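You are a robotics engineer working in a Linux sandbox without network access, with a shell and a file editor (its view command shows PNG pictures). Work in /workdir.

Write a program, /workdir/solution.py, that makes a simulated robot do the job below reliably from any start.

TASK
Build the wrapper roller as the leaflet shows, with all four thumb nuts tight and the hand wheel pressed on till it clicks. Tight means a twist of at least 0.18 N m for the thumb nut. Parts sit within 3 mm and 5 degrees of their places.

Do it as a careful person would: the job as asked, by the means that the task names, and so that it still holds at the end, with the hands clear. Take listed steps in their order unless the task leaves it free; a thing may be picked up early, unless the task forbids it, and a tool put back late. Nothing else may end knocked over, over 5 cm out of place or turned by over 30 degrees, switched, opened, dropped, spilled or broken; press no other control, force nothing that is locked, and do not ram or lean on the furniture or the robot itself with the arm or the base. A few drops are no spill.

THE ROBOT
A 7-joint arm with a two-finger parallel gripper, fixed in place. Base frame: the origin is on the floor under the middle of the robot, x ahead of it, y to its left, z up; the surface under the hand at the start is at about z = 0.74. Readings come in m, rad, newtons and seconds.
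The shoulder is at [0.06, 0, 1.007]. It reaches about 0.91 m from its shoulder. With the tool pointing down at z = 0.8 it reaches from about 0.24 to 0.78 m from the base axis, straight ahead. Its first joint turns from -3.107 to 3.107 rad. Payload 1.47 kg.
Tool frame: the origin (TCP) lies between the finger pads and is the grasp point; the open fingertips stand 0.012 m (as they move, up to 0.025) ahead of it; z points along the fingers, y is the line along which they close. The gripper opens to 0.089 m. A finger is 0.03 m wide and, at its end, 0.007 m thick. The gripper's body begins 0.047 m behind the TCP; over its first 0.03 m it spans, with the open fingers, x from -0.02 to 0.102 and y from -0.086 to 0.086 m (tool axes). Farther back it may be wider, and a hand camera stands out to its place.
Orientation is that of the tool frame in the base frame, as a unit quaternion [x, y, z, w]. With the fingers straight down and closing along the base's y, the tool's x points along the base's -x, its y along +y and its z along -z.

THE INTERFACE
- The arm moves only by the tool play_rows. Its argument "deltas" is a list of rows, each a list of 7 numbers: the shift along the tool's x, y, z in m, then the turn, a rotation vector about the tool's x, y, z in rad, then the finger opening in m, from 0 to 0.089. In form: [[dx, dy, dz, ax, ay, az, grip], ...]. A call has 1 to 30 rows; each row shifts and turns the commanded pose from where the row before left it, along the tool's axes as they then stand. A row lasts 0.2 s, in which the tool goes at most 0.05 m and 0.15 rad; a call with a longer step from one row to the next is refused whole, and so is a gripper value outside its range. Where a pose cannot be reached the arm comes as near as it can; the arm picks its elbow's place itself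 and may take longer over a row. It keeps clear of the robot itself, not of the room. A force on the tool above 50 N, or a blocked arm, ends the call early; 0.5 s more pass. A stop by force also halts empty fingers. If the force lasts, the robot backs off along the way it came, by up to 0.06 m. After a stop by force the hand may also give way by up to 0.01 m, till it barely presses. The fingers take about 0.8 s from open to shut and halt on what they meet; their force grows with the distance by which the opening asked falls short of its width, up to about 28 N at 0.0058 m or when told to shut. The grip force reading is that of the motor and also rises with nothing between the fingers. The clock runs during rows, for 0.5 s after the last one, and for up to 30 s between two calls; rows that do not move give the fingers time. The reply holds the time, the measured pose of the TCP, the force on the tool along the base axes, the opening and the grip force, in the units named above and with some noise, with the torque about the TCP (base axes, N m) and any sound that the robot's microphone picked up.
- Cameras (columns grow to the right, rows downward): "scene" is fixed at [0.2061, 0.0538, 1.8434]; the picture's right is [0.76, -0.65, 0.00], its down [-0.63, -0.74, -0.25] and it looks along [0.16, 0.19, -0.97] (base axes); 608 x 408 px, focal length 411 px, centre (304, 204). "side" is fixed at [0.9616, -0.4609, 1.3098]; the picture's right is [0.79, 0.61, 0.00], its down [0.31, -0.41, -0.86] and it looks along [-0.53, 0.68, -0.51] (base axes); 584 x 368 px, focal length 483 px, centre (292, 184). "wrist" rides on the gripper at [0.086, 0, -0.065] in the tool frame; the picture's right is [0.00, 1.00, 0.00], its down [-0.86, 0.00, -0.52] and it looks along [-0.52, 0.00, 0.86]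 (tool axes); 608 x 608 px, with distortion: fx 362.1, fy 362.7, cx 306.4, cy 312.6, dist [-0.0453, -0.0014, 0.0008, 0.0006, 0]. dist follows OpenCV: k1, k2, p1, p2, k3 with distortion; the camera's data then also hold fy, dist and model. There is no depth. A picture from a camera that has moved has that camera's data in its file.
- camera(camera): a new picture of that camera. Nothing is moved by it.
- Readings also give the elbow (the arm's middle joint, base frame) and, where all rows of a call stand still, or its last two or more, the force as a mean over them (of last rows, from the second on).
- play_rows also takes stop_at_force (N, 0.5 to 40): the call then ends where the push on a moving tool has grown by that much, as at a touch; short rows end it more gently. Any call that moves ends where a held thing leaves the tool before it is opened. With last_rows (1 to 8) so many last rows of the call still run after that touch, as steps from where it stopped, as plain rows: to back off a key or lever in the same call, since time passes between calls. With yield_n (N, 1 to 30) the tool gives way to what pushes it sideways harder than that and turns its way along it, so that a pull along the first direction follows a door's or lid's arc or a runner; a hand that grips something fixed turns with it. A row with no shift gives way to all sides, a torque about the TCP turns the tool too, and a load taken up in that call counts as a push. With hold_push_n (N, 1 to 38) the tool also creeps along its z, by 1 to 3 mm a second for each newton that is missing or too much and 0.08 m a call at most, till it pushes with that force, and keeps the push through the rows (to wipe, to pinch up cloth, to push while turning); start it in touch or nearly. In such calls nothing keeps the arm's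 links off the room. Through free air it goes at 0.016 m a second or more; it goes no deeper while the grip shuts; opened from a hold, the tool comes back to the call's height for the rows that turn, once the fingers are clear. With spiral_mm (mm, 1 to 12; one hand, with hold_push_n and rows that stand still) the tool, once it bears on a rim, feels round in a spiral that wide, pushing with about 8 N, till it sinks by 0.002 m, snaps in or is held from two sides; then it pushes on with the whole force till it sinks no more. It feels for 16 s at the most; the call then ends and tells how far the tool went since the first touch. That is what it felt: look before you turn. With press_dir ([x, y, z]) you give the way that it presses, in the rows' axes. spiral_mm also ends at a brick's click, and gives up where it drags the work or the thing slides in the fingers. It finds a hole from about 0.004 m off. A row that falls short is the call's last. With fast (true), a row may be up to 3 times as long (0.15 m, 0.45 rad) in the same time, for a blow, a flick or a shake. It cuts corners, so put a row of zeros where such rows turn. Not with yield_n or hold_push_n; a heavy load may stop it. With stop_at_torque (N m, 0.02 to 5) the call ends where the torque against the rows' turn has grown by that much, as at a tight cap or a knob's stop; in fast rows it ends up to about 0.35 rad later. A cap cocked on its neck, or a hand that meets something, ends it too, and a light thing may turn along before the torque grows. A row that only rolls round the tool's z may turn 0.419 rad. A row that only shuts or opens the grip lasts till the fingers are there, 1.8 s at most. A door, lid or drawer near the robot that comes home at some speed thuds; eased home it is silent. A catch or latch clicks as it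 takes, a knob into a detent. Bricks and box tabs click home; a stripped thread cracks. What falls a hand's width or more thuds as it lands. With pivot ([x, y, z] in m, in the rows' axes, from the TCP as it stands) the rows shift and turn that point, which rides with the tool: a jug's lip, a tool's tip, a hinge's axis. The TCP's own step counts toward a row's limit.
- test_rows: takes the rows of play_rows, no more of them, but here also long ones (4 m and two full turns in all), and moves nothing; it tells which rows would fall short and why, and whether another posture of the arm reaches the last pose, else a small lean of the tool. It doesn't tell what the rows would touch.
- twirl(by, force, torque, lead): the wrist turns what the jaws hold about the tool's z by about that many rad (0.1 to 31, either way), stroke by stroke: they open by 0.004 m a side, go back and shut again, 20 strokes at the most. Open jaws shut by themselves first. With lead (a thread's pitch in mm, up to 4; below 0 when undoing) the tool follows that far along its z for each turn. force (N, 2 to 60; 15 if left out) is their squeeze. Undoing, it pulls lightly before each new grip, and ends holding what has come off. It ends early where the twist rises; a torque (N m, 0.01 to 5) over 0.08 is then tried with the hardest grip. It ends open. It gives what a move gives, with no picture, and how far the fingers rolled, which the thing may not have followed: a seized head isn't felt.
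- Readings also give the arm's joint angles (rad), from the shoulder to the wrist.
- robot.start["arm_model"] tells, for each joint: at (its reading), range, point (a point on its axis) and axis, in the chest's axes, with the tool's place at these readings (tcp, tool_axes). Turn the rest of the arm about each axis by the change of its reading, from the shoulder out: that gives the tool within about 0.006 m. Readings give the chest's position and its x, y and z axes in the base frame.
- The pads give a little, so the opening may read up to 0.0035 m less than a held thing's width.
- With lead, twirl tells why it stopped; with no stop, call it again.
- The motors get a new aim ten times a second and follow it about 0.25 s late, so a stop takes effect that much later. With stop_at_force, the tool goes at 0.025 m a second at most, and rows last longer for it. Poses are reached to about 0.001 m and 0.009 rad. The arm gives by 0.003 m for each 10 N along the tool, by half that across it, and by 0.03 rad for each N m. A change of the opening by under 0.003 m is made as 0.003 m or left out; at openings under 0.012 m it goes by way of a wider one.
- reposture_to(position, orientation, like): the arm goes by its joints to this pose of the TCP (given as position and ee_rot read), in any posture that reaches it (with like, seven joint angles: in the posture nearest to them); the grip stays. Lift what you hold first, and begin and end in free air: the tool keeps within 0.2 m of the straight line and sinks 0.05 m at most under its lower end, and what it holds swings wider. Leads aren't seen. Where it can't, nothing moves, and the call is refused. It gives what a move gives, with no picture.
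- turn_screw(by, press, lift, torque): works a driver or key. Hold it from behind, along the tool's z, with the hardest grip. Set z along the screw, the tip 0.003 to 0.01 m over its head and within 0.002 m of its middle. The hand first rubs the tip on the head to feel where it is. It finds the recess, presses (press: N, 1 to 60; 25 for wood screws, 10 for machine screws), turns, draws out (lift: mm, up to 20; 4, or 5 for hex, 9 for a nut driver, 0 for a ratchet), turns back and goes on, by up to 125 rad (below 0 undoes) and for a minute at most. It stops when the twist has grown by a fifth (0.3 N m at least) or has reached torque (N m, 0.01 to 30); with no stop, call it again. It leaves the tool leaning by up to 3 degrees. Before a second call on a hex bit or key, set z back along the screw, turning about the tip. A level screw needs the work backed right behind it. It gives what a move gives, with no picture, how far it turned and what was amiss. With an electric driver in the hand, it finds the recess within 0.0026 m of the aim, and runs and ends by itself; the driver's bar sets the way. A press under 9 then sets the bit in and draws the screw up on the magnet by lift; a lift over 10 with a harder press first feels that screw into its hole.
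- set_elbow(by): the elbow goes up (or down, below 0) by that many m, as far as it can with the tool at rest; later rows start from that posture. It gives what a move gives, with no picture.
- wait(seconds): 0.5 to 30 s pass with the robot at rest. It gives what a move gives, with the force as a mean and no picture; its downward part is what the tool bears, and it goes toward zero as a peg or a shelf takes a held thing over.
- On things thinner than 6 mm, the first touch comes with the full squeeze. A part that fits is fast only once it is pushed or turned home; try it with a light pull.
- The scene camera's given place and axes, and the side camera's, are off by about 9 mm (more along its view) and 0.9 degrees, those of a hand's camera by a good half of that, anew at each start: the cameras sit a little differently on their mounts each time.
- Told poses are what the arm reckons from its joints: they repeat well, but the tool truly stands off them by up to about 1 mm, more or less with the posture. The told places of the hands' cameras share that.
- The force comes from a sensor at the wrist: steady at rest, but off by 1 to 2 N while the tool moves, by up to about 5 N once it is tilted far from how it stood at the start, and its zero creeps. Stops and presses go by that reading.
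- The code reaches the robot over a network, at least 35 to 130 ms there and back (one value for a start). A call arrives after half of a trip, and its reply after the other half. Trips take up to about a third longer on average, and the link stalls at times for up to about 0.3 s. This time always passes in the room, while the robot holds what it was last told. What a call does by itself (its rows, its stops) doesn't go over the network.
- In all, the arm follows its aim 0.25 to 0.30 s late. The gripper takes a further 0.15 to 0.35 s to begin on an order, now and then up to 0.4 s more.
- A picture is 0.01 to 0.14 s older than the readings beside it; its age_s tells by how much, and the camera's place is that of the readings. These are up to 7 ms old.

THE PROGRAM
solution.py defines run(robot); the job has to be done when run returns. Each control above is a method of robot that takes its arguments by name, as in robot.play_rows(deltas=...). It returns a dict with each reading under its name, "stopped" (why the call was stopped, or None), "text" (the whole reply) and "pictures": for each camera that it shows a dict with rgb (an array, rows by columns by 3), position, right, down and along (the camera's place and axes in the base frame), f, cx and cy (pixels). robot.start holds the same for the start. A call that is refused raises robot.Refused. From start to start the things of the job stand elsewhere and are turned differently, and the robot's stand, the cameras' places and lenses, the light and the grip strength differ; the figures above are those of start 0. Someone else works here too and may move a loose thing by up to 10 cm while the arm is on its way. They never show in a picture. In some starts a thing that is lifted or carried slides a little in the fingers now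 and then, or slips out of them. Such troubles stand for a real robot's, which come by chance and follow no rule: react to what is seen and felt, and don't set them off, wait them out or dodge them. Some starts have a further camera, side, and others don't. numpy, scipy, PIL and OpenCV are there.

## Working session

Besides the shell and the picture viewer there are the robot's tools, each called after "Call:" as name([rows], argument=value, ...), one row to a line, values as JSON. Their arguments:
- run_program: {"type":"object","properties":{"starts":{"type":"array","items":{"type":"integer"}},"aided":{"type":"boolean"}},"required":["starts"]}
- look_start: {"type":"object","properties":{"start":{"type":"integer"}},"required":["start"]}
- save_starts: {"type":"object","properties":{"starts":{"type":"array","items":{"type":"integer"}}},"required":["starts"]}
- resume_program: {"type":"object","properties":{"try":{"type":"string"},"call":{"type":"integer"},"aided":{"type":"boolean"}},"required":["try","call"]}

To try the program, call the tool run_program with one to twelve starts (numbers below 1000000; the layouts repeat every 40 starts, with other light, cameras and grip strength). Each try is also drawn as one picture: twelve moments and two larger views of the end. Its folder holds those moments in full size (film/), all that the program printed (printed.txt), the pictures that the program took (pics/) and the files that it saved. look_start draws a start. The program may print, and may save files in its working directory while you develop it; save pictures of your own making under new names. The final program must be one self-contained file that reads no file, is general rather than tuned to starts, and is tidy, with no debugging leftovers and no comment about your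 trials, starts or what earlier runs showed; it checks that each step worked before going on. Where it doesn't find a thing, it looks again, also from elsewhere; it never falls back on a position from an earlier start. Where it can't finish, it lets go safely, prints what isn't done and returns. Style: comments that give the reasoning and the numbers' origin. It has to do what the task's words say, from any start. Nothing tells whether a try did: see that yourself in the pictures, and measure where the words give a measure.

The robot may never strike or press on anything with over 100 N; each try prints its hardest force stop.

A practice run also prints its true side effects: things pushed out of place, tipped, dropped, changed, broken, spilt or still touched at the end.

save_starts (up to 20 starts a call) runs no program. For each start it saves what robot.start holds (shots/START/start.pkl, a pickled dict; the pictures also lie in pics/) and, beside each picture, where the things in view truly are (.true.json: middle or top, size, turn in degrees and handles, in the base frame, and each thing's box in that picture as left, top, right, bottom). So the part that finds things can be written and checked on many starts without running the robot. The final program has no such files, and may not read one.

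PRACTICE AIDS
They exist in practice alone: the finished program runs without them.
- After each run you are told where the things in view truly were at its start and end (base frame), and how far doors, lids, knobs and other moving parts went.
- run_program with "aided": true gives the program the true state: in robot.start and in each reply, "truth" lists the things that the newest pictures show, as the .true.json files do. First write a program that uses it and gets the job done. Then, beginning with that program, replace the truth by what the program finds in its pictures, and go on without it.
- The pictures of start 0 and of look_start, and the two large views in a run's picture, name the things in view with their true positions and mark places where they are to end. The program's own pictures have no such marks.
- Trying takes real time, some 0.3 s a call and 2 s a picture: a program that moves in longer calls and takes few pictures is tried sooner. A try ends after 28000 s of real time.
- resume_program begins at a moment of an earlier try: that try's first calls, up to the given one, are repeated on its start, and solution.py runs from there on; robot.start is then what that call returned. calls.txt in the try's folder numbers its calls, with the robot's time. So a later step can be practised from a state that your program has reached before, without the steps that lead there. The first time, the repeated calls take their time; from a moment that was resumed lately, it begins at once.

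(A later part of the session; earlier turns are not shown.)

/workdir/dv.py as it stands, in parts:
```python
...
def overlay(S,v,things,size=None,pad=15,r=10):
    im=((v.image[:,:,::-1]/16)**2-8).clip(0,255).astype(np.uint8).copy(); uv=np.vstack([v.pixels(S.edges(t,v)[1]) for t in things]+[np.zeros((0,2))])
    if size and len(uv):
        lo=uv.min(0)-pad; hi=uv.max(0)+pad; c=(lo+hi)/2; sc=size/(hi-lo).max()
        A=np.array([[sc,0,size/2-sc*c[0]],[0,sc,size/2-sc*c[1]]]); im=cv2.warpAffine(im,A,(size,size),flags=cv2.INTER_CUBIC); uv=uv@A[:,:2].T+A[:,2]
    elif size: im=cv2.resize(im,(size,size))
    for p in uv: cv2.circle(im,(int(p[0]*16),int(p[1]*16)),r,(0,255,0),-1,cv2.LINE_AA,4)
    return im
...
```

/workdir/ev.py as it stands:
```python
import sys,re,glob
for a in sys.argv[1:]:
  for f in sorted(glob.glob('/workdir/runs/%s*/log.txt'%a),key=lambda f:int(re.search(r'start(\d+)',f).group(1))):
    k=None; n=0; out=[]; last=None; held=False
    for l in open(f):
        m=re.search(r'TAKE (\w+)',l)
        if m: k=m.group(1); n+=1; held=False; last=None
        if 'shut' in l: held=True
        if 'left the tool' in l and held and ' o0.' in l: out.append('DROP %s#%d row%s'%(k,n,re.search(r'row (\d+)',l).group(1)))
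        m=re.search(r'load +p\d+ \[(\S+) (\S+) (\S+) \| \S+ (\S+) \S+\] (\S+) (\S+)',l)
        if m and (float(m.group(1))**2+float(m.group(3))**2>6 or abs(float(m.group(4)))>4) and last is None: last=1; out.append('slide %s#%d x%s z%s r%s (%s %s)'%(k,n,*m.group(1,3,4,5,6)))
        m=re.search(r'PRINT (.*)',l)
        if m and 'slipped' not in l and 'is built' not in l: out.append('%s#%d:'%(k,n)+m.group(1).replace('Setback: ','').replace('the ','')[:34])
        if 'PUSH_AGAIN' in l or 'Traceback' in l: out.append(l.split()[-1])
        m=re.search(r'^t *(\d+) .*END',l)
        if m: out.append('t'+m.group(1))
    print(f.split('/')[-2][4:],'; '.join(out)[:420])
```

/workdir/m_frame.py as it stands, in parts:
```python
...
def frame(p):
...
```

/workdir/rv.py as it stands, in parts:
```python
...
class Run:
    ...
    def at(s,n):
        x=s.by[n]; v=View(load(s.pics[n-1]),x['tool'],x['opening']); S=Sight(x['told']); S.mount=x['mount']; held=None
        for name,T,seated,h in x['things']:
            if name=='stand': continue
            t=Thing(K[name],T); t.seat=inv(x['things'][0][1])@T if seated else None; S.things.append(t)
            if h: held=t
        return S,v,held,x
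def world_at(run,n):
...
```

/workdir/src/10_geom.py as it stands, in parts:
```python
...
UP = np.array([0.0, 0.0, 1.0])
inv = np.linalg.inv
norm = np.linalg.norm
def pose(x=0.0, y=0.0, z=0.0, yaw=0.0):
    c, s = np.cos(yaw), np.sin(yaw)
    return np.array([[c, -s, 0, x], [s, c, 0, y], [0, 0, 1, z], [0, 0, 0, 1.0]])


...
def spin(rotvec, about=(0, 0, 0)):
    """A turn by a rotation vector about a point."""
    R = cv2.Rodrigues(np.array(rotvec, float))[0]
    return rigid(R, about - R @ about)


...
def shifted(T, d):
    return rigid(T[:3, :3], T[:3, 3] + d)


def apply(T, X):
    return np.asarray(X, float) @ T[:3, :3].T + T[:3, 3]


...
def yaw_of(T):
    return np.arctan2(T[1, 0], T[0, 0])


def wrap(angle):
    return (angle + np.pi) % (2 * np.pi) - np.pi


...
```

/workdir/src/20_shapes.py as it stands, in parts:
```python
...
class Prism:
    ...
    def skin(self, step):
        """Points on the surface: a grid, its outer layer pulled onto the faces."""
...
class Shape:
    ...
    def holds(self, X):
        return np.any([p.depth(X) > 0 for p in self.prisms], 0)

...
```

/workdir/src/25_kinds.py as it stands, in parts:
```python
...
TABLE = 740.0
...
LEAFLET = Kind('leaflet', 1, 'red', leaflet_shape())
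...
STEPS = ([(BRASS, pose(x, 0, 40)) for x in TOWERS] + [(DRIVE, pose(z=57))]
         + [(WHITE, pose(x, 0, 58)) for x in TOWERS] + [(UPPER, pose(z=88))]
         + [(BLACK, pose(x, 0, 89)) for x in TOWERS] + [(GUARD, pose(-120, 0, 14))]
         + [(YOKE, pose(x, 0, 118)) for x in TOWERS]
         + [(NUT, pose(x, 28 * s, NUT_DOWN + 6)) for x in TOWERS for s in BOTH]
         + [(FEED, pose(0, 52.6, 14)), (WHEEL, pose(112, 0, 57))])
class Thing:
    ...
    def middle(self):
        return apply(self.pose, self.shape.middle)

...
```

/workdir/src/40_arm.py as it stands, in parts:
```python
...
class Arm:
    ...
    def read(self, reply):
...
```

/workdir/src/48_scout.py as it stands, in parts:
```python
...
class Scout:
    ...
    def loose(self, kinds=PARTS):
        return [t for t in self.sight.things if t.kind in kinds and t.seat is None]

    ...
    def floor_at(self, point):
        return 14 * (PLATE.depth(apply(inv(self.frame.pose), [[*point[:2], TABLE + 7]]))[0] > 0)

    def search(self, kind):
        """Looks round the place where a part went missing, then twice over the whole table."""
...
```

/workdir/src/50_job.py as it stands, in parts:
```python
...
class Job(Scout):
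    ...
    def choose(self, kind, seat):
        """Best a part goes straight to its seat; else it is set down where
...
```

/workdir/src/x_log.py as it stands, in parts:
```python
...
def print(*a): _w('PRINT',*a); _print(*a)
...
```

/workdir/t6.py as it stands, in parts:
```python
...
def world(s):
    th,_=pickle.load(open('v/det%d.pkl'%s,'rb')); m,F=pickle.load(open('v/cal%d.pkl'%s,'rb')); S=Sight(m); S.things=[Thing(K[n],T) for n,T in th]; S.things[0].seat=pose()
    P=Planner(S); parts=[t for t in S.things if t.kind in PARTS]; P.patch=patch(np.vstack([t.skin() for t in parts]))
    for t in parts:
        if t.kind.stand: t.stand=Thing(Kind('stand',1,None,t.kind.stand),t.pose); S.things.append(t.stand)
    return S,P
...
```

```bash
cd /workdir; cat src/30_vision.py
```

```text
# --------------------------------------------------------------------------
# Seeing: shapes are matched to the edges in the wrist camera's pictures
# --------------------------------------------------------------------------

# How far a fit may move a thing, as spreads along and about its axes.
ON_TABLE = np.array([10, 10, 0.3, 1e-4, 1e-4, 0.3])
LEVEL = ON_TABLE * [1, 1, 0.01, 1, 1, 1]
ANYHOW = np.array([8, 8, 8, 0.25, 0.25, 0.25])
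MOUNT_SPREAD = np.array([6, 6, 6, 0.012, 0.012, 0.012])
WIDE_SEARCH = (12, 10, 8, 6, 4, 3, 2, 2)        # pixels round an edge's expected place
LOWEST_ROW = 545        # below it, the gripper's body can be in the picture
# Ranges of log brightness, red over blue and green over both, against the table.
COLOURS = {'red': [(-3, 1), (0.25, 3), (-3, -0.12)], 'yellow': [(-2, 1), (0.3, 3), (0.04, 1)],
           'blue': [(-2, 0), (-3, -0.27), (-1, 0.1)], 'teal': [(-2, 1), (-3, -0.25), (0.1, 1)],
           'black': [(-4, -0.5), (-0.45, 0.45), (-0.2, 0.2)], 'white': [(-0.3, 1), (-0.4, -0.03), (-0.12, 0.12)],
           'grey': [(-0.8, 0.7), (-0.45, -0.02), (-0.15, 0.1)]}


def sample(image, uv):
    uv = uv.astype(np.float32)
    return cv2.remap(image, uv[..., 0], uv[..., 1], cv2.INTER_LINEAR, borderMode=cv2.BORDER_REPLICATE)


def lookup(image, uv):
    """The nearest pixels' values, for any number of places."""
    u, v = uv.astype(int).T
    return image[v.clip(0, len(image) - 1), u.clip(0, image.shape[1] - 1)]


def edge_field(image, faint):
    """Edge directions as unit vectors of twice their angle, so that it does
    not matter which side is brighter. They fade out below the `faint` slope."""
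    gx, gy = (cv2.Sobel(image, -1, 1 - k, k, scale=1 / 8) for k in (0, 1))
    xx, yy, xy = (cv2.transform(a * b, np.ones((1, 3))) for a, b in ((gx, gx), (gy, gy), (gx, gy)))
    return np.stack([xx - yy, 2 * xy]) / (xx + yy + faint ** 2)


def tint_of(rgb):
    """Colours count against the table's round about, which takes out light and cast."""
    small = cv2.resize(rgb, None, fx=1 / 8, fy=1 / 8)
    frame_red = small[..., 0] > 1.8 * small[..., 1]
    small[frame_red] = np.median(small[~frame_red], 0)
    table = cv2.resize(cv2.medianBlur(small.astype(np.uint8), 25), rgb.shape[1::-1])
    ratio = np.log((rgb + 2) / (table + np.float32(2)))
    return cv2.transform(ratio, np.array([[1 / 3, 1 / 3, 1 / 3], [1, 0, -1], [-0.5, 1, -0.5]]))


class View:
    """A picture, freed of distortion, with the tool's pose and opening. Many are
    kept at a time, so of its colours only packed masks remain."""

    def __init__(self, picture, tool, opening):
        self.K = np.array([[picture['f'], 0, picture['cx']],
                           [0, picture.get('fy', picture['f']), picture['cy']], [0, 0, 1]])
        rgb = np.array(picture['rgb'], np.float32)
        grid = cv2.initUndistortRectifyMap(self.K, np.array(picture.get('dist', [0.0] * 5)), None,
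                                           self.K, rgb.shape[1::-1], cv2.CV_32FC1)
        rgb = cv2.GaussianBlur(cv2.remap(rgb, *grid, cv2.INTER_CUBIC).clip(0, 255), (0, 0), 0.6)
        # The root lifts the faint edges of black parts.
        self.image = 16 * np.sqrt(rgb + 8)
        tint = tint_of(rgb)
        masks = {name: cv2.inRange(tint, *np.array(ranges, float).T) for name, ranges in COLOURS.items()}
        masks['any'] = (abs(cv2.GaussianBlur(tint, (0, 0), 1)) > [0.6, 0.25, 0.12]).any(2)
        self.masks = {name: np.packbits(mask, 1) for name, mask in masks.items()}
        self.tool, self.fingers = tool, finger_shape(round(opening))

    def pixels(self, P):
        return (P / P[:, 2:].clip(1)) @ self.K[:2].T

    def of_colour(self, name):
        return np.float32(np.unpackbits(self.masks[name], 1, self.image.shape[1]))

    def nearest_edges(self, uv, normals, reach):
        """For each pixel, the way along its normal to the likeliest edge, and
        that edge's weight from 0 to 1."""
        along = np.arange(-reach - 1, reach + 1.1, 0.5)
        lines = uv[:, None] + normals[:, None] * along[:, None]
        aside = normals[:, None, ::-1] * [-1, 1]
        profile = sum(sample(self.image, lines + k * aside) for k in (-1, 0, 1)) / 3
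        slope = norm(profile[:, 2:] - profile[:, :-2], axis=2)
        before, peak, after, along = slope[:, :-2], slope[:, 1:-1], slope[:, 2:], along[2:-2]
        merit = np.sqrt(peak) * np.exp(-0.5 * (along / (0.6 * reach)) ** 2)
        merit *= (peak > before) & (peak >= after) & (peak > 3)
        best = np.arange(len(uv)), merit.argmax(1)
        fine = 0.25 * (before - after)[best] / (before - 2 * peak + after)[best].clip(None, -1e-6)
        return along[best[1]] + fine.clip(-0.5, 0.5), (merit[best] > 0) * (peak[best] / 18).clip(0, 1)


class Sight:
    """Knows the camera's place on the hand and the things that may hide others."""

    def __init__(self, mount):
        self.mount = self.told_mount = mount
        self.things, self.chance = [], np.random.default_rng(0)

    def camera(self, view):
        return view.tool @ self.mount

    def shown(self, X, view, but=None):
        """Which points lie in the picture, behind no finger and no known thing."""
        camera = self.camera(view)
        P = apply(inv(camera), X)
        u, v = view.pixels(P).T
        shown = (P[:, 2] > 30) & (u > 4) & (u < view.image.shape[1] - 5) & (v > 4) & (v < LOWEST_ROW)
        others = [(t.shape, t.pose) for t in self.things if t is not but]
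        for shape, T in [(view.fingers, view.tool)] + others:
            if shown.any():
                shown[shown] = ~shape.hides(apply(inv(T), X[shown]), apply(inv(T), camera[:3, 3]))
        return shown

    def edges(self, thing, view):
        """The thing's edge points in view: in its own and the camera's axes,
        with their normals in the picture and a weight by their length there."""
        M = inv(self.camera(view)) @ thing.pose
        i = thing.shape.outline(inv(M)[:3, 3])
        i = i[self.shown(apply(thing.pose, thing.shape.points[i]), view, thing)]
        X = thing.shape.points[i]
        run = view.pixels(apply(M, X + thing.shape.spans[i])) - view.pixels(apply(M, X))
        length = norm(run, axis=1) + 1e-9
        return X, apply(M, X), run[:, ::-1] * [1, -1] / length[:, None], (length / 3).clip(0, 1)

    def fit(self, thing, views, spread=ON_TABLE, reaches=(4, 3, 2, 2), axes=None, calibrate=False):
        """Moves the thing onto the pictures' edges, which are looked for
        within `reaches` pixels in turn. `spread` holds along `axes` (level ones
        through the thing by default). To `calibrate` moves the camera too."""
        axes = pose(*thing.pose[:3, 3]) if axes is None else axes
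        start = thing.pose
        stiffness = np.r_[spread, MOUNT_SPREAD * (1 if calibrate else 1e-6)] ** -2.0
        for reach in reaches:
            rows, gaps, weights = [], [], []
            for view in views:
                X, P, normals, weight = self.edges(thing, view)
                if len(X):
                    gap, strength = view.nearest_edges(view.pixels(P), normals, reach)
                    # Pixels along the normal for each mm that the point moves before the camera.
                    g = normals * np.diag(view.K)[:2] / P[:, 2:]
                    g = np.c_[g, -(g * P[:, :2]).sum(1) / P[:, 2]]
                    h, Q = g @ (inv(self.camera(view)) @ axes)[:3, :3], apply(inv(axes) @ thing.pose, X)
                    rows.append(np.c_[h, np.cross(Q, h), -g, -np.cross(P, g)])
                    gaps.append(gap)
                    weights.append(weight * strength)
            if not rows:
                return
            J, gaps, weights = np.vstack(rows), np.concatenate(gaps), np.concatenate(weights)
            moved = [inv(axes) @ thing.pose @ inv(start) @ axes, inv(self.told_mount) @ self.mount]
            so_far = np.r_[moved[0][:3, 3], rotvec(moved[0]), np.r_[moved[1][:3, 3], rotvec(moved[1])] * calibrate]
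            change = np.zeros(12)
            for scale in reach * np.array([0.6, 0.4, 0.3, 0.25, 0.2, 0.2]):
                # Errors along one edge are alike, so each point counts as a tenth of a measurement.
                w = 0.1 * weights / (1 + ((gaps - J @ change) / scale) ** 2)
                change = np.linalg.solve((J.T * w) @ J + np.diag(stiffness), (J.T * w) @ gaps - stiffness * so_far)
            thing.pose = axes @ twist(change[:6]) @ inv(axes) @ thing.pose
            if calibrate:
                self.mount = self.mount @ twist(change[6:])

    def support(self, thing, views):
        """How well the pictures' edges run along the thing's: 1 at best, about
        0 where it is not. Little of it in view counts for little."""
        total, amount = 0.0, 8.0
        for view in views:
            _, P, normals, weight = self.edges(thing, view)
            if len(P):
                uv = view.pixels(P)[:, None]
                across, along = (norm(np.diff(sample(view.image, uv + d[:, None] * [[-1], [1]]), axis=1)[:, 0], axis=1)
                                 for d in (normals, normals[:, ::-1] * [-1, 1]))
                total += weight @ ((across ** 2 - along ** 2) / (across ** 2 + along ** 2 + 5 ** 2))
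                amount += weight.sum()
        return total / amount

    def best_fit(self, thing, views, starts, spread=ON_TABLE, reaches=WIDE_SEARCH[2:], axes=None):
        """Fits from each start and leaves the thing at the best; returns its support."""
        options = []
        for start in starts:
            thing.pose = start
            self.fit(thing, views, spread, reaches, axes)
            options.append((self.support(thing, views), thing.pose))
        support, thing.pose = max(options, key=lambda o: o[0])
        return support

    def colour_share(self, thing, views):
        """How much of the thing's paint shows in its kind's colour."""
        skin, hits = thing.shape.paint(thing.pose[2, :3]), [0]
        for view in views:
            M = inv(self.camera(view)) @ thing.pose
            X = skin[self.shown(apply(thing.pose, skin), view, thing) & ~thing.shape.hides(skin, inv(M)[:3, 3])]
            if len(X):
                hits += list(sample(view.of_colour(thing.kind.colour), view.pixels(apply(M, X))[None])[0])
        return np.mean(hits)

    def plan_fields(self, views, colour, corner, cells, cell, heights):
        """The edges and a colour of all views, laid onto level planes. What truly
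        lies at a plane's height falls into one place; all else thins out."""
        fields = np.zeros((len(heights), 4, cells, cells), np.float32)
        flags = cv2.INTER_LINEAR | cv2.WARP_INVERSE_MAP
        for view in views:
            blur = 0.4 * cell * view.K[0, 0] / (self.camera(view)[2, 3] - TABLE)
            layer = cv2.GaussianBlur(np.dstack([view.image, view.of_colour(colour)]), (0, 0), blur)
            free = 1 - cv2.dilate(self.covered(view, []), np.ones((7, 7)))
            for field, height in zip(fields, heights):
                grid = [[cell, 0, corner[0]], [0, cell, corner[1]], [0, 0, height], [0, 0, 1]]
                H = view.K @ inv(self.camera(view))[:3] @ grid
                seen = cv2.warpPerspective(free, H, (cells, cells), flags=flags)
                x, y, w, h = cv2.boundingRect(seen)
                if min(w, h) > 3:
                    plan = cv2.warpPerspective(layer, H @ [[1, 0, x], [0, 1, y], [0, 0, 1]], (w, h), flags=flags)
                    part = np.s_[y:y + h, x:x + w]
                    for total, share in zip(field, [*edge_field(plan[..., :3], 3.0), plan[..., 3], 1]):
                        total[part] += share * seen[part]
        for field in fields:
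            field[:3] /= field[3] + 0.3
        return fields

    def covered(self, view, shapes):
        """The picture's mask of the given shapes at their poses, and of the hand."""
        mask = np.zeros(view.image.shape[:2], np.uint8)
        mask[LOWEST_ROW:] = mask[:3] = mask[:, :3] = mask[:, -3:] = 1
        for shape, T in [(view.fingers, view.tool)] + shapes:
            for prism in shape.prisms:
                ends = apply(inv(self.camera(view)) @ T, prism.edges[:, :2].reshape(-1, 3)).reshape(-1, 2, 3)
                P = np.linspace(ends[:, 0], ends[:, 1], 8).reshape(-1, 3)
                if (P[:, 2] > 20).sum() > 2:
                    cv2.fillConvexPoly(mask, cv2.convexHull(view.pixels(P[P[:, 2] > 20]).astype(np.int32)), 1)
        return mask

    def candidates(self, kind, stance, views, centre, reach, count):
        """The poses on the table, within `reach` of `centre`, at which the
        outline and colour of a kind, as seen from above, match best."""
        shape, zenith = kind.shape, apply(inv(stance), 1e5 * UP + [1, 2, 0])
        cell = float(np.clip(shape.radius / 25, 1.6, 3))
        i = shape.outline(zenith)
        i = i[apply(stance, shape.points[i])[:, 2] < 140]       # higher up, few views overlap
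        spans = shape.spans[i] @ stance[:3, :3].T
        lengths = norm(spans[:, :2], axis=1)
        chosen = np.searchsorted(np.cumsum(lengths), np.linspace(0.005, 0.995, 70) * lengths.sum())
        angles = np.arctan2(spans[chosen, 1], spans[chosen, 0])
        top = shape.paint(stance[2, :3])
        X = apply(stance, np.vstack([shape.points[i[chosen]], top[np.linspace(0, len(top) - 1, 23).astype(int)]]))
        levels = np.unique(np.round(X[:, 2] / (2 * cell)), return_inverse=True)[1]
        radius = norm(X[:, :2], axis=1).max()
        inner, rim = int(2 * reach / cell), int(radius / cell) + 2
        corner = np.array(centre[:2]) - reach - rim * cell
        heights = [TABLE + X[levels == level, 2].mean() for level in range(levels.max() + 1)]
        fields = self.plan_fields(views, kind.colour, corner, inner + 2 * rim, cell, heights)
        best, best_yaw = np.full((inner, inner), -1e3, np.float32), np.zeros((inner, inner), np.float32)
        for yaw in steps(0, kind.period if stance is kind.stance else 2 * np.pi, 1.5 * cell / radius)[:-1]:
            places = np.round(apply(pose(yaw=yaw), X)[:, :2] / cell).astype(int) + rim
            shares = [(-np.cos(2 * a), -np.sin(2 * a), 0) for a in angles + yaw] + [(0, 0, 1)] * 23
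            score = np.zeros_like(best)
            for (x, y), level, share in zip(places, levels, shares):
                for k in np.flatnonzero(share):
                    cv2.scaleAdd(fields[level][k, y:y + inner, x:x + inner], share[k], score, score)
            best_yaw[score > best] = yaw
            best = np.maximum(best, score)
        ys, xs = np.nonzero(best == cv2.dilate(best, np.ones((5, 5))))
        first = np.argsort(-best[ys, xs])[:count]
        return [pose(*(corner + (np.array([x, y]) + rim) * cell), TABLE, best_yaw[y, x]) @ stance
                for x, y in zip(xs[first], ys[first])]

    def middle_of(self, colour, views):
        """The median place on the table of all that has a colour."""
        places = [np.zeros((1, 3))]
        for view in views:
            v, u = np.nonzero(view.of_colour(colour)[:LOWEST_ROW])
            camera = self.camera(view)
            rays = np.c_[u, v, np.ones(len(u))] @ inv(view.K).T @ camera[:3, :3].T
            places.append(camera[:3, 3] + rays * (TABLE - camera[2, 3]) / rays[:, 2:])
        return np.median(np.vstack(places), 0)

    def find_frame(self, views):
        """The frame, with the camera's true place fitted along with it. From
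        above it looks much the same after half a turn, so both ways are tried."""
        options = []
        for T in self.candidates(FRAME, FRAME.stance, views, self.middle_of('red', views), 250, 2):
            for turn in (0, np.pi):
                frame, self.mount = Thing(FRAME, T @ spin(turn * UP, FRAME.shape.middle)), self.told_mount
                self.fit(frame, views, LEVEL, WIDE_SEARCH, calibrate=True)
                options.append((self.support(frame, views), frame, self.mount))
        support, frame, self.mount = max(options, key=lambda o: o[0])
        return frame if support > 0.5 else None

    def find(self, kind, views, centre, reach, stances=None, least=0.4, colour=0.3):
        """The things of a kind that are not known yet and that show with
        a `least` support and a share of their `colour`, best first."""
        found = []
        for stance in stances or [kind.stance]:
            for T in self.candidates(kind, stance, views, centre, reach, 5 + 3 * kind.count):
                thing = Thing(kind, T)
                support = self.best_fit(thing, views, [T], reaches=(10, 8, 6, 4, 3, 2)[2 * (kind.shape.radius < 100):])
                if support > least and self.colour_share(thing, views) > colour:
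                    found.append((support, thing))
        apart = []
        for _, thing in sorted(found, key=lambda o: -o[0]):
            if not any(thing.overlaps(other) for other in self.things + apart):
                apart.append(thing)
        return apart

    def blobs(self, kind, views, centre, reach):
        """The middles of whatever the views agree to show in a kind's colour,
        up to 150 mm over the table and apart from all known things. Largest first."""
        spans = [steps(c - reach, c + reach, 6) for c in centre[:2]] + [TABLE + steps(4, 150, 6)]
        X = np.stack(np.meshgrid(*spans), -1).reshape(-1, 3)
        hits = np.array([lookup(view.of_colour(kind.colour), view.pixels(apply(inv(self.camera(view)), X)))
                         for view in views])
        X, hits = X[hits.sum(0) >= 2], hits[:, hits.sum(0) >= 2]
        votes = sum(self.shown(X, view) * (2 * hit - 1) for view, hit in zip(views, hits))
        free = cKDTree(np.vstack([t.skin() for t in self.things])).query(X)[0] > 5
        X, votes, middles = X[free & (votes >= 2)], votes[free & (votes >= 2)] ** 3, []
        size = norm(np.ptp(kind.shape.prisms[0].corners, axis=0)) / 2
        while len(X) and len(middles) < 3:
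            near = max((norm(X - x, axis=1) < size for x in X[::len(X) // 500 + 1]), key=lambda i: votes[i].sum())
            middles.append(np.average(X[near], 0, votes[near]))
            rest = norm(X - middles[-1], axis=1) > 1.5 * size
            X, votes = X[rest], votes[rest]
        return middles

    def fit_anyhow(self, thing, views, starts, hops):
        """For a part that leans on something. From the best start it hops on by chance
        turns, about one of its corners or its own axes, and keeps what fits better."""
        shape, chance = thing.shape, self.chance

        def trial(start):
            support = self.best_fit(thing, views, [start], ANYHOW, (12, 8, 5, 3, 2))
            sunk = TABLE - 2 - apply(thing.pose, shape.corners)[:, 2].min()
            return support - 0.05 * max(sunk, 0), thing.pose

        top = best(map(trial, starts))
        for hop in range(hops):
            if hop % 3:
                turn = spin(chance.normal(0, min(0.3, 10 / shape.radius), 3), chance.choice(shape.corners))
            else:
                turn = spin(chance.choice(np.eye(3)) * chance.choice([np.pi, chance.uniform(-3, 3)]), shape.centre)
            top = best([top, trial(top[1] @ turn)])
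        support, thing.pose = top
        return support

    def find_leaning(self, kind, views, centre, reach):
        """Parts that lie in no level stance, found by their colour; best first."""
        found, slopes = [], steps(-0.5, 0.5, 0.25) if kind.shape.radius > 100 else [0]
        for middle in self.blobs(kind, views, centre, reach):
            thing = Thing(kind, pose())
            starts = [pose(*middle, yaw) @ spin([0, slope, 0]) @ rigid(T[:3, :3]) @ pose(*-kind.shape.core)
                      for T in kind.stances for yaw in np.radians(range(0, 360, 15)) for slope in slopes]
            support = self.fit_anyhow(thing, views, starts, 60)
            if support > 0.4 and self.colour_share(thing, views) > 0.3:
                found.append((support, thing))
        return [thing for _, thing in sorted(found, key=lambda o: -o[0])]

    def strangers(self, views, cleared):
        """Points in things of unknown shape: places that every view shows in
        another colour than the table's, and that have such places under them.
        `cleared` is a polygon within which none is looked for."""
        plan = np.stack(np.meshgrid(steps(-300, 1000, 6), steps(-900, 900, 6)), -1)
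        outside = cleared.depth(np.c_[plan.reshape(-1, 2), np.zeros(plan.size // 2)]).reshape(plan.shape[:2]) < -10
        maps = []
        for view in views:
            known = cv2.dilate(self.covered(view, [(t.shape, t.pose) for t in self.things]), np.ones((9, 9)))
            odd = cv2.dilate(view.of_colour('any') * (known == 0), np.ones((9, 9)))
            maps.append(np.int8(np.where(known > 0, 0, np.where(odd > 0, 1, -100))))
        points, standing = [], outside.astype(np.uint8)
        for z in TABLE + steps(10, 250, 10):
            X = np.c_[plan[standing > 0], np.full(standing.sum(), z)]
            votes = np.zeros(len(X))
            for view, verdicts in zip(views, maps):
                votes += lookup(verdicts, view.pixels(apply(inv(self.camera(view)), X)))
            points.append(X[votes >= 2])
            standing[standing > 0] = votes >= 2
            standing = cv2.dilate(standing, np.ones((3, 3))) * outside
        return np.vstack(points)
```

View /workdir/v/a.png

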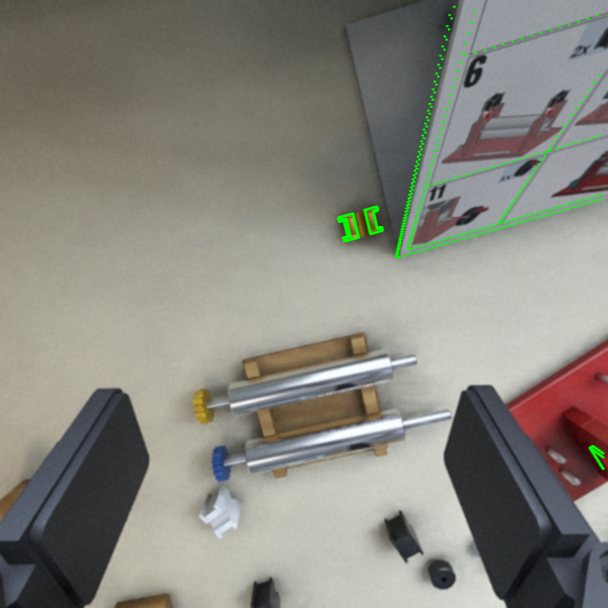

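```bash
cd /workdir; grep -n "" runs/033_start86/log.txt | cut -c1-220 | head -50; ls runs/033_start86; ls runs/033_start86/film
```

```text
1:t 115 c 76 survey: frame [440.6 336.2 740.0 | -0.0 0.0 -20.4] mount [2.5 3.7 5.3 | 0.4 0.5 0.4] strangers 3322 lacking [] leaflet True
2:t 115 c 76 TAKE brass(313 663 749 up 0.00 0.00 1.00) final hold w21 c0.0 lean 0
3:t 165 c 87     aim   p17 0.67 
4:t 169 c 89     shut [-228.6, 259.8, 28.0] F[0.2, -0.0, 0.4] T[-0.0, 0.03, 0.01] o0.0 q7 -1.1 
5:t 169 c 89 LOSE brass(314 663 749 up -0.00 0.00 1.00) p17 0.67 
6:t 169 c 89 PRINT Setback: the fingers missed the brass bearing
7:t 185 c101 STOCK p19 gone [] unsure ['brass(406 667 749 up -0.00 0.00 1.00)']
8:t 228 c119 EXAMINE p22 brass(406 667 749 up -0.00 -0.00 1.00) 0.69 
9:t 228 c119 TAKE brass(265 282 749 up -0.00 -0.00 1.00) final hold w21 c0.0 lean 0
10:t 263 c133     aim   p23 0.62 
11:t 266 c135     shut [-149.5, -113.6, 28.3] F[-0.2, 0.0, 0.6] T[0.02, -0.05, -0.0] o20.9 q7 1.0 
12:t 274 c140     frame p24 [0.0 0.6 -0.0 | 0.0 -0.0 0.0] 0.81
13:t 274 c140     load  p24 [-0.3 -0.4 -0.2 | -0.0 0.3 -0.1] 0.72 0.72 o20.9 
14:t 279 c143     frame p25 [0.3 0.1 -0.0 | -0.0 0.0 -0.0] 0.79
15:t 279 c143     load  p25 [-0.3 -0.3 -0.2 | -0.0 0.4 -0.1] 0.70 0.70 o20.9 
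16:t 295 c153     short 0.6
17:t 306 c160     frame p26 [0.2 -0.4 -0.1 | 0.0 -0.0 -0.0] 0.79
18:t 306 c160 INSPECT p26 brass n1 off 0.3 0.71 0.38 
19:t 306 c160 TAKE yoke(301 246 750 up 0.00 0.00 1.00) RELAY hold w14 c0.0 lean 0
20:t 330 c174     aim   p27 0.67 
21:t 333 c176     shut [-98.9, -133.3, 29.0] F[0.0, -0.4, 0.4] T[-0.01, -0.01, 0.01] o14.0 q7 0.1 
22:t 334 c177 SET_DOWN
23:t 338 c181     load  p28 [0.2 -0.2 0.2 | 0.0 -0.2 -0.2] 0.65 0.65 o14.0 
24:t 338 c182     stop [-36.7, -150.2, 29.0] F[0.2, -0.0, 0.4] T[0.0, 0.02, 0.01] o14.0 q7 0.1 stopped in row 7: TOUCH
25:t 343 c182     short -0.2
26:t 346 c184 PRINT Stopped: no brass bearing can be taken. Not done: brass bearing, drive roller, white bearing, white bearing, upper roller, black bearing, black bearing, gear guard, yoke, yoke, thumb nut, thumb nut, t
27:t 349 c185 END cpu 147
calls.txt
film
film.png
log.txt
pics
printed.txt
solution.py
states.pkl
00_0s.png
01_18s.png
02_35s.png
03_54s.png
04_91s.png
05_110s.png
06_147s.png
07_173s.png
08_212s.png
09_259s.png
10_304s.png
11_349s.png
```

```bash
cd /workdir; export OMP_NUM_THREADS=1 OPENBLAS_NUM_THREADS=1; cat > t22.py <<'E'
from rv import *
r=Run('033_start86'); ims=[]
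for n in (18,20,21,22):
    S,v,h,x=r.at(n); ims.append(overlay(S,v,[t for t in S.things if t.kind is LEAFLET]))
cv2.imwrite('v/a.png',np.vstack([np.hstack(ims[:2]),np.hstack(ims[2:])]))
E
python t22.py; grep -h -A12 -i leaflet shots/0/pics/*scene.true.json | head -40
```

```text
(no output)
```

View /workdir/v/a.png

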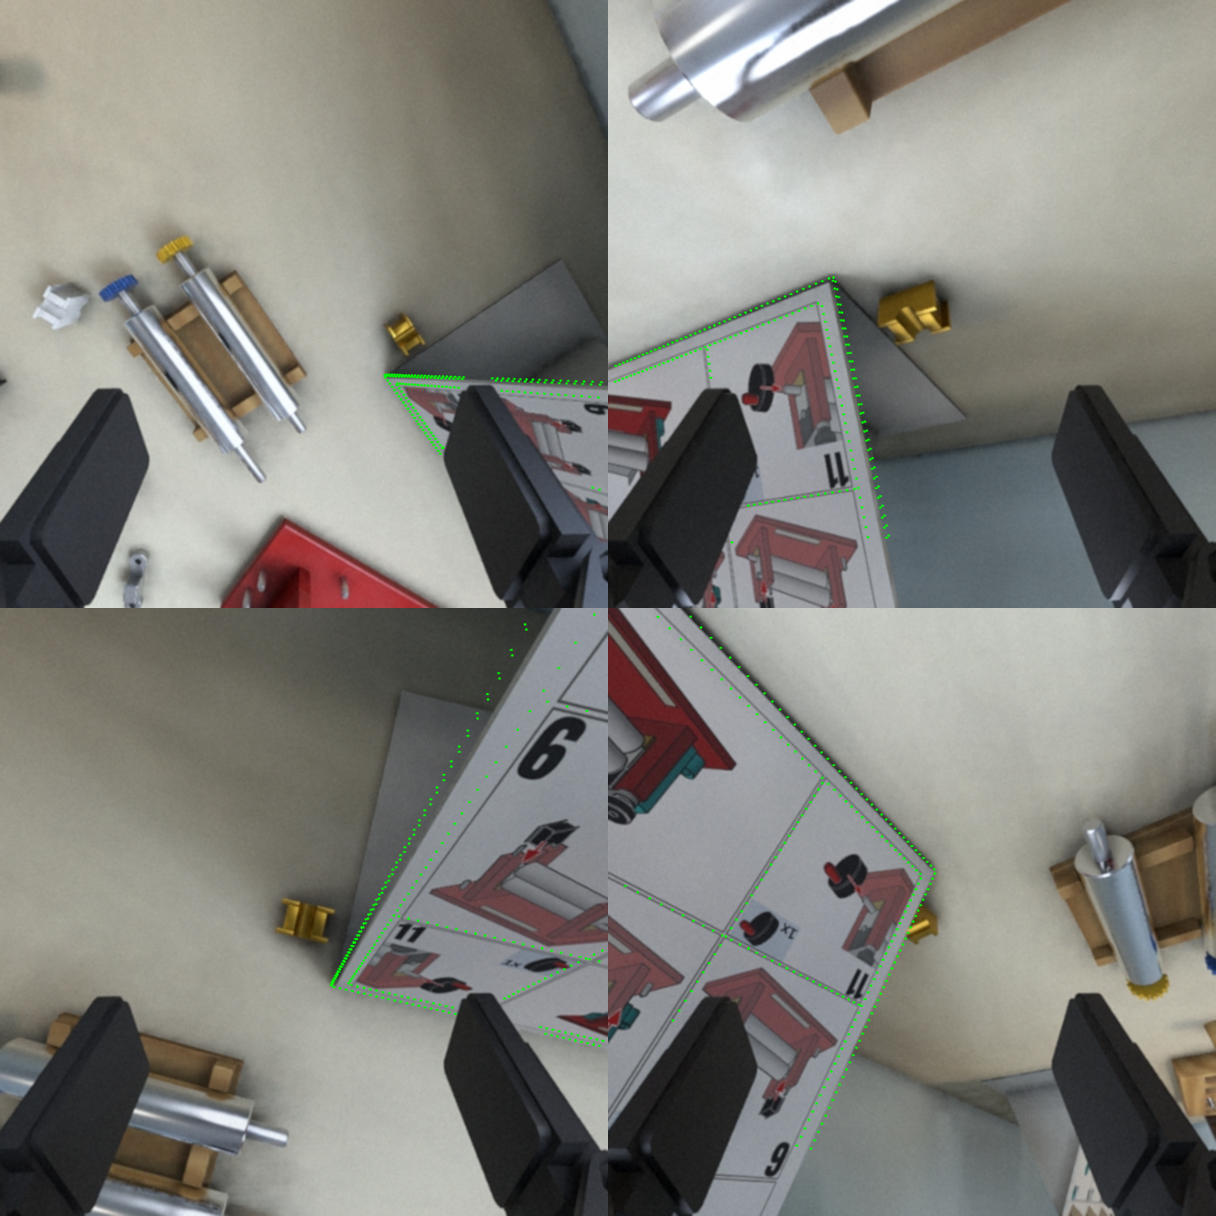

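```bash
cd /workdir; cat t6.py; cat ds.py; for r in 026 027 030 032 033; do python ev.py $r | cut -c1-260; done
```

```text
from dv import *
K={k.name:k for k in PARTS+[FRAME,LEAFLET]}
def world(s):
    th,_=pickle.load(open('v/det%d.pkl'%s,'rb')); m,F=pickle.load(open('v/cal%d.pkl'%s,'rb')); S=Sight(m); S.things=[Thing(K[n],T) for n,T in th]; S.things[0].seat=pose()
    P=Planner(S); parts=[t for t in S.things if t.kind in PARTS]; P.patch=patch(np.vstack([t.skin() for t in parts]))
    for t in parts:
        if t.kind.stand: t.stand=Thing(Kind('stand',1,None,t.kind.stand),t.pose); S.things.append(t.stand)
    return S,P
if __name__=='__main__':
  for s in map(int,sys.argv[1:]):
    S,P=world(s); f=S.things[0]; t0=time.time(); out=[]
    if s==17: f.pose=shifted(f.pose,-36*f.pose[:3,1])
    for k,seat in STEPS:
        c=[t for t in S.things if t.kind is k and t.seat is None]
        if not c: continue
        t=c[0]; tag=''
        for hop in range(2):
            p=P.direct(t,f,seat,5) or (hop==0 and P.relay(t,5)) or P.direct(t,f,seat,1.5) or P.relay(t,1.5)
            if not p: tag+='NONE'; break
            tag+='%s%d/%.0f'%('D' if p.frame else 'R',k.holds.index(p.hold),np.degrees(np.arccos(-(t.pose@inv(p.in_hand))[2,2].clip(-1,1))))
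            if p.frame: break
            t.pose=p.goal
        t.seat=seat; t.pose=f.pose@seat; out.append(k.name[:3]+':'+tag.replace('D0/0','.'))
    print(s,'%.0fs'%(time.time()-t0),' '.join(out),flush=True)
import json, glob
def folder(s): return 'runs/%s_start%d'%('019' if s<10 else '020',s)
def shots(s):
    d=json.load(open(folder(s)+'/data.json')); f=sorted(glob.glob(folder(s)+'/pics/*_wrist.png'))[1:]
    assert len(f)==len(d['log'])
    return d['known'],list(zip(f,d['log']))
start1 DROP brass#3 row4; t2353
start2 white#5:fingers missed white bearing; DROP white#6 row5; DROP white#9 row14; slide black#13 x0.2 z3.6 r-1.3 (0.37 0.77); slide feed#21 x-2.6 z0.8 r-1.4 (0.51 0.75); t2672
start3 black#7:fingers missed black bearing; slide feed#17 x0.4 z4.8 r0.5 (0.29 0.69); t2346
start4 black#8:fingers missed black bearing; t2248
start5 t2318
start7 drive#3:frame was not at its place; black#8:a move was stopped: stopped in row; black#8:a move was stopped: stopped in row; slide black#8 x-0.1 z11.1 r-15.1 (0.29 0.69); t2185
start8 t2332
start57 slide white#6 x-0.7 z3.4 r0.3 (0.46 0.78); slide thumb#14 x-0.9 z-1.5 r4.2 (0.37 0.67); t2429
start1 slide brass#3 x0.4 z3.1 r0.5 (0.37 0.34); t2197
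start7 DROP brass#2 row3; PUSH_AGAIN; PUSH_AGAIN; PUSH_AGAIN; PUSH_AGAIN; PUSH_AGAIN; PUSH_AGAIN; PUSH_AGAIN; PUSH_AGAIN; PUSH_AGAIN; PUSH_AGAIN; PUSH_AGAIN; PUSH_AGAIN; PUSH_AGAIN; PUSH_AGAIN; PUSH_AGAIN; slide thumb#14 x-1.1 z-0.9 r-4.7 (0.15 0.35); t2779
start40 black#7:fingers missed black bearing; t2103
start46 PUSH_AGAIN; PUSH_AGAIN; slide thumb#14 x1.3 z-0.0 r5.1 (0.25 0.56); slide thumb#15 x2.3 z-1.0 r-7.2 (0.22 0.37); t2194
start49 white#4:fingers missed white bearing; DROP yoke#11 row3; last):; t843
start50 DROP brass#2 row4; black#9:fingers missed black bearing; slide thumb#17 x-0.1 z-1.3 r5.5 (0.15 0.44); t2600
start51 black#7:fingers missed black bearing; slide thumb#14 x-2.8 z1.0 r1.6 (0.09 0.33); t2315
start52 slide thumb#12 x1.0 z-1.9 r4.4 (0.22 0.50); t2190
start49 slide gear#9 x1.6 z13.0 r-2.6 (0.32 0.81); slide yoke#10 x2.5 z0.3 r2.5 (0.39 0.63); slide thumb#14 x1.6 z-1.1 r4.5 (0.53 0.69); slide thumb#15 x1.1 z-1.0 r4.3 (0.55 0.73); t2359
start53 slide thumb#16 x0.3 z-1.3 r-6.3 (0.47 0.67); t2232
start55 white#4:fingers missed white bearing; t2442
start56 slide white#4 x-0.5 z4.5 r0.2 (0.32 0.71); t2222
start57 DROP brass#2 row1; brass#2:brass bearing was not at its place; DROP white#7 row9; white#7:Stopped: no white bearing was foun; t943
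start58 slide white#4 x1.0 z3.1 r-0.2 (0.41 0.65); yoke#10:fingers missed yoke; slide thumb#13 x-0.2 z-1.3 r4.7 (0.49 0.65); DROP thumb#16 row10; t2530
start59 slide white#5 x0.3 z2.9 r0.5 (0.42 0.75); t2181
start87 slide black#8 x0.6 z4.0 r-0.0 (0.27 0.73); slide gear#9 x-0.9 z4.1 r-0.5 (0.61 0.80); thumb#15:fingers missed thumb nut; t2168
start57 white#5:fingers missed white bearing; t3338
start90 brass#1:fingers missed brass bearing
start91 brass#1:brass bearing was not at its place; brass#1:brass bearing was not at its place; brass#1:brass bearing was not at its place; brass#1:Stopped: no brass bearing was foun; t943
start92 thumb#14:fingers missed thumb nut; t2947
start93 slide thumb#16 x1.0 z-1.7 r-7.6 (0.45 0.70); t3080
start94 brass#2:frame was not at its place; yoke#13:fingers missed yoke; DROP yoke#14 row4; yoke#14:yoke was not at its place; thumb#20:Stopped: no yoke can be taken. Not; t2176
start95 brass#2:fingers missed brass bearing; DROP brass#3 row6; brass#3:brass bearing was not at its place; brass#4:brass bearing was not at its place; DROP yoke#5 row6; yoke#10:Stopped: no brass bearing can be t; t1400
start96 slide thumb#15 x1.3 z-0.4 r4.1 (0.46 0.66); t2771
start86 brass#1:fingers missed brass bearing; yoke#3:Stopped: no brass bearing can be t; t349
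start90 yoke#11:fingers missed yoke; slide thumb#17 x-0.6 z-1.6 r4.5 (0.58 0.77); thumb#17:arm falls short of a pose; t2702
start91 slide black#8 x1.5 z2.0 r-1.0 (0.53 0.69); thumb#14:arm falls short of a pose; slide thumb#15 x1.0 z-1.1 r-5.9 (0.44 0.62); slide hand#17 x2.6 z-0.3 r-0.4 (0.38 0.56); t2282
start94 brass#1:fingers missed brass bearing; slide white#7 x1.0 z2.3 r0.4 (0.48 0.78); slide gear#11 x-0.3 z3.0 r1.0 (0.40 0.73); t2654
start95 white#5:fingers missed white bearing; thumb#16:arm falls short of a pose; thumb#16:frame was not at its place; t2663
start97 brass#8:Stopped: no brass bearing can be t; t874
start99 slide thumb#14 x1.0 z-1.2 r-5.3 (0.41 0.66); slide thumb#15 x1.6 z-1.6 r5.1 (0.39 0.59); t2264
start120 DROP brass#1 row6; DROP brass#3 row1; gear#11:yoke was not at its place; slide thumb#17 x-0.9 z-1.3 r5.0 (0.37 0.61); t2918
```

```bash
cd /workdir; export OMP_NUM_THREADS=1 OPENBLAS_NUM_THREADS=1; cat > t23.py <<'E'
from rv import *
import re
for f in sorted(glob.glob('runs/0[23]*/log.txt')):
    L=open(f).read().splitlines(); run=f.split('/')[1]
    for i,l in enumerate(L):
        if 'fingers missed' in l:
            m=re.search(r'LOSE (\w+)\((\S+) (\S+) (\S+) .* p(\d+)',L[i-1]); ex=next((x for x in L[i:] if 'EXAMINE' in x),None)
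            if not m or not ex: continue
            e=re.search(r'EXAMINE p(\d+) (\w+)\((\S+) (\S+) (\S+) up (.*?)\)',ex)
            if e.group(2)!=m.group(1): continue
            a=np.array(m.group(2,3,4),float); b=np.array(e.group(3,4,5),float)
            try: r,S,P,v=world_at(run,int(e.group(1))+1); S0=r.at(int(m.group(5)))[0]
            except Exception as x: print(run,'-',m.group(1),np.round(b-a)); continue
            t=min(S.things,key=lambda t:norm(t.middle()-b)); t0=min(S0.things,key=lambda t:norm(t.middle()-a))
            gaps=sorted((round(float(cKDTree(o.skin()[:,:2]).query(t.skin()[:,:2])[0].min())),o.kind.name[:7]) for o in S.things if o is not t)[:2]
            print(run,m.group(1),'d %.0f'%norm(b-a),'r %.0f->%.0f'%(norm(a[:2]-[60,0]),norm(b[:2]-[60,0])),'dyaw %.0f'%np.degrees(wrap(2*(yaw_of(t.pose)-yaw_of(t0.pose)))/2),gaps)
E
python t23.py
```

```text
026_start2 white d 59 r 510->563 dyaw 6 [(23, 'upper r'), (43, 'stand')]
026_start3 black d 69 r 388->454 dyaw 2 [(11, 'stand'), (44, 'thumb n')]
026_start4 black d 90 r 470->472 dyaw -1 [(39, 'yoke'), (41, 'thumb n')]
027_start40 black d 55 r 341->287 dyaw -2 [(59, 'black b'), (61, 'thumb n')]
027_start49 white d 74 r 662->645 dyaw -2 [(51, 'yoke'), (129, 'stand')]
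027_start50 black d 53 r 434->441 dyaw -6 [(21, 'thumb n'), (92, 'yoke')]
027_start51 black d 81 r 497->420 dyaw -8 [(25, 'thumb n'), (36, 'gear gu')]
029_start46 black d 100 r 526->624 dyaw 1 [(103, 'stand'), (139, 'stand')]
030_start55 white d 81 r 442->472 dyaw 2 [(29, 'frame'), (68, 'brass b')]
030_start58 yoke d 88 r 574->662 dyaw -2 [(84, 'yoke'), (110, 'stand')]
030_start87 thumb d 82 r 306->298 dyaw 15 [(180, 'frame'), (211, 'thumb n')]
031_start98 thumb d 81 r 505->586 dyaw -27 [(56, 'stand'), (88, 'frame')]
032_start57 white d 80 r 535->535 dyaw 0 [(37, 'yoke'), (102, 'stand')]
032_start92 thumb d 68 r 399->349 dyaw 22 [(132, 'frame'), (163, 'thumb n')]
032_start94 yoke d 63 r 538->480 dyaw 5 [(79, 'stand'), (90, 'frame')]
032_start95 brass d 50 r 352->363 dyaw -8 [(24, 'yoke'), (72, 'black b')]
033_start86 brass d 92 r 710->751 dyaw 4 [(10, 'leaflet'), (87, 'stand')]
033_start90 yoke d 75 r 466->447 dyaw 11 [(83, 'stand'), (143, 'stand')]
033_start94 brass d 75 r 505->485 dyaw -1 [(16, 'white b'), (68, 'black b')]
033_start95 white d 81 r 444->371 dyaw 6 [(66, 'yoke'), (85, 'black b')]
```

```bash
cd /workdir; export OMP_NUM_THREADS=1 OPENBLAS_NUM_THREADS=1; cat > t24.py <<'E'
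"Monte Carlo of the planner: moved (m) or dropped (d) parts. usage: mode first last"
from t6 import *
def case(mode,n):
    rng=np.random.default_rng(n); s=n%20; S,P=world(s); f=S.things[0]
    if s==17: f.pose=shifted(f.pose,-36*f.pose[:3,1])
    J=Job.__new__(Job); J.sight,J.planner,J.frame=S,P,f
    step=rng.choice([0,1,3,4,6,7,8,9,10,11,12,13,14,15] if mode=='m' else [0,0,1,1,3,3,4,4,6,7,8,9,10,11,13,15])
    for k,seat in STEPS[:step]:
        t=J.loose([k])[0]; t.seat=seat; t.pose=f.pose@seat
    k,seat=STEPS[step]; c=J.loose([k]); t=c[rng.integers(len(c))]
    for o in c:
        if o is not t: S.things.remove(o)
    oth=[o for o in S.things if o is not t]; T0=t.pose
    if mode=='m':
        tree=cKDTree(np.vstack([o.skin() for o in oth])[:,:2])
        while 1:
            a=rng.uniform(0,7); t.pose=shifted(T0@pose(yaw=rng.normal(0,0.1)),rng.uniform(50,100)*np.array([np.cos(a),np.sin(a),0]))
            g=tree.query(t.skin()[:,:2])[0].min()
            if 10<g<30 or g>30 and rng.random()<0.1: break
    else:
        tree=cKDTree(np.vstack([o.skin() for o in oth]))
        while 1:
            c=T0[:3,3]+rng.random()*(apply(f.pose,seat[:3,3])-T0[:3,3])+rng.normal(0,40,3); st=k.stances[rng.integers(len(k.stances))]
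            t.pose=pose(c[0],c[1],TABLE,rng.uniform(0,7))@st; fl=J.floor_at(t.middle()); t.pose=shifted(t.pose,fl*UP)
            X=t.skin(); g=tree.query(X[X[:,2]>TABLE+fl+4])[0].min()
            if g>2 and not any(o.shape.holds(apply(inv(o.pose),X+UP)).any() for o in oth): break
    return J,t,seat
def solve(J,t,seat):
    tag=''
    for _ in range(9):
        try: p=J.choose(t.kind,seat)
        except Unfinished: return tag+'NONE'
        tag+='D' if p.frame else 'R' if p.thing is t else 'o'
        if p.frame: return tag
        o=p.thing; o.relays+=1; o.stand=None; G=p.goal
        st=max(o.kind.stances,key=lambda T:T[2,:3]@G[2,:3]); ax=np.cross(G[:3,:3]@st[2,:3],UP)
        G=spin(ax/(norm(ax)+1e-9)*np.arcsin(min(1,norm(ax))),G[:3,3])@G; o.pose=shifted(G,(TABLE-apply(G,o.shape.corners)[:,2].min())*UP)
    return tag+'LOOP'
if __name__=='__main__':
    mode=sys.argv[1]; ns=range(int(sys.argv[2]),int(sys.argv[3])) if len(sys.argv)==4 else map(int,sys.argv[2].split(',')); tags=[]
    for n in ns:
        try: J,t,seat=case(mode,n)
        except IndexError: continue
        t0=time.time(); m=t.middle(); up=t.pose[2,:3]; loc=apply(inv(J.frame.pose),m)
        gaps=sorted((round(float(cKDTree(o.skin()[:,:2]).query(t.skin()[:,:2])[0].min())),o.kind.name[:7]) for o in J.sight.things if o is not t)[:2]
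        tag=solve(J,t,seat); tags.append(tag)
        if not tag.endswith('D') or len(sys.argv)==3: print(n,t.kind.name[:5],'r%.0f'%norm(m[:2]-[60,0]),'loc',loc.round(),'up',up.round(1),gaps,tag,'%.0fs'%(time.time()-t0),flush=True)
    import collections; print(collections.Counter(tags))
E
(timeout 500 python t24.py m 0 300 > v/m.txt 2>&1 &) ; timeout 500 python t24.py d 0 150 > v/d.txt 2>&1; sleep 5; cat v/m.txt v/d.txt
```

```text
Traceback (most recent call last):
  File "/workdir/t24.py", line 42, in <module>
    try: J,t,seat=case(mode,n)
                  ~~~~^^^^^^^^
  File "/workdir/t24.py", line 10, in case
    k,seat=STEPS[step]; c=J.loose([k]); t=c[rng.integers(len(c))]
                                            ~~~~~~~~~~~~^^^^^^^^
  File "numpy/random/_generator.pyx", line 677, in numpy.random._generator.Generator.integers
  File "numpy/random/_bounded_integers.pyx", line 1334, in numpy.random._bounded_integers._rand_int64
ValueError: high <= 0
4 yoke r596 loc [ 16. -11.  24.] up [0. 0. 1.] [(0, 'drive r'), (0, 'frame')] NONE 6s
10 yoke r481 loc [229. 138.  10.] up [-0.  0. -1.] [(68, 'stand'), (101, 'frame')] RRRRRRRNONE 22s
13 thumb r664 loc [142. -19.   9.] up [-0.  0. -1.] [(14, 'drive r'), (18, 'frame')] NONE 51s
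18 thumb r620 loc [53. 28. 25.] up [0.7 0.  0.7] [(0, 'drive r'), (0, 'frame')] NONE 9s
19 black r475 loc [ 18. -30.  28.] up [0. 0. 1.] [(0, 'drive r'), (0, 'frame')] ooooooNONE 33s
30 brass r534 loc [403. 134.   9.] up [-0.  0. -1.] [(59, 'drive r'), (59, 'stand')] RRRRRRRNONE 27s
37 brass r629 loc [ 14. -28.  23.] up [-0.  0. -1.] [(0, 'frame'), (44, 'gear gu')] RRRRRRRNONE 36s
45 thumb r582 loc [132.  15.  11.] up [0.7 0.  0.7] [(1, 'drive r'), (6, 'frame')] NONE 5s
48 brass r465 loc [-81. -73.   9.] up [-0.  0. -1.] [(5, 'frame'), (43, 'brass b')] ooooooNONE 48s
50 yoke r500 loc [206. 116.  10.] up [-0.  0. -1.] [(32, 'stand'), (83, 'stand')] RRRRRRRNONE 23s
51 white r614 loc [109.  20.  29.] up [0. 0. 1.] [(0, 'drive r'), (0, 'frame')] oooooooNONE 25s
```

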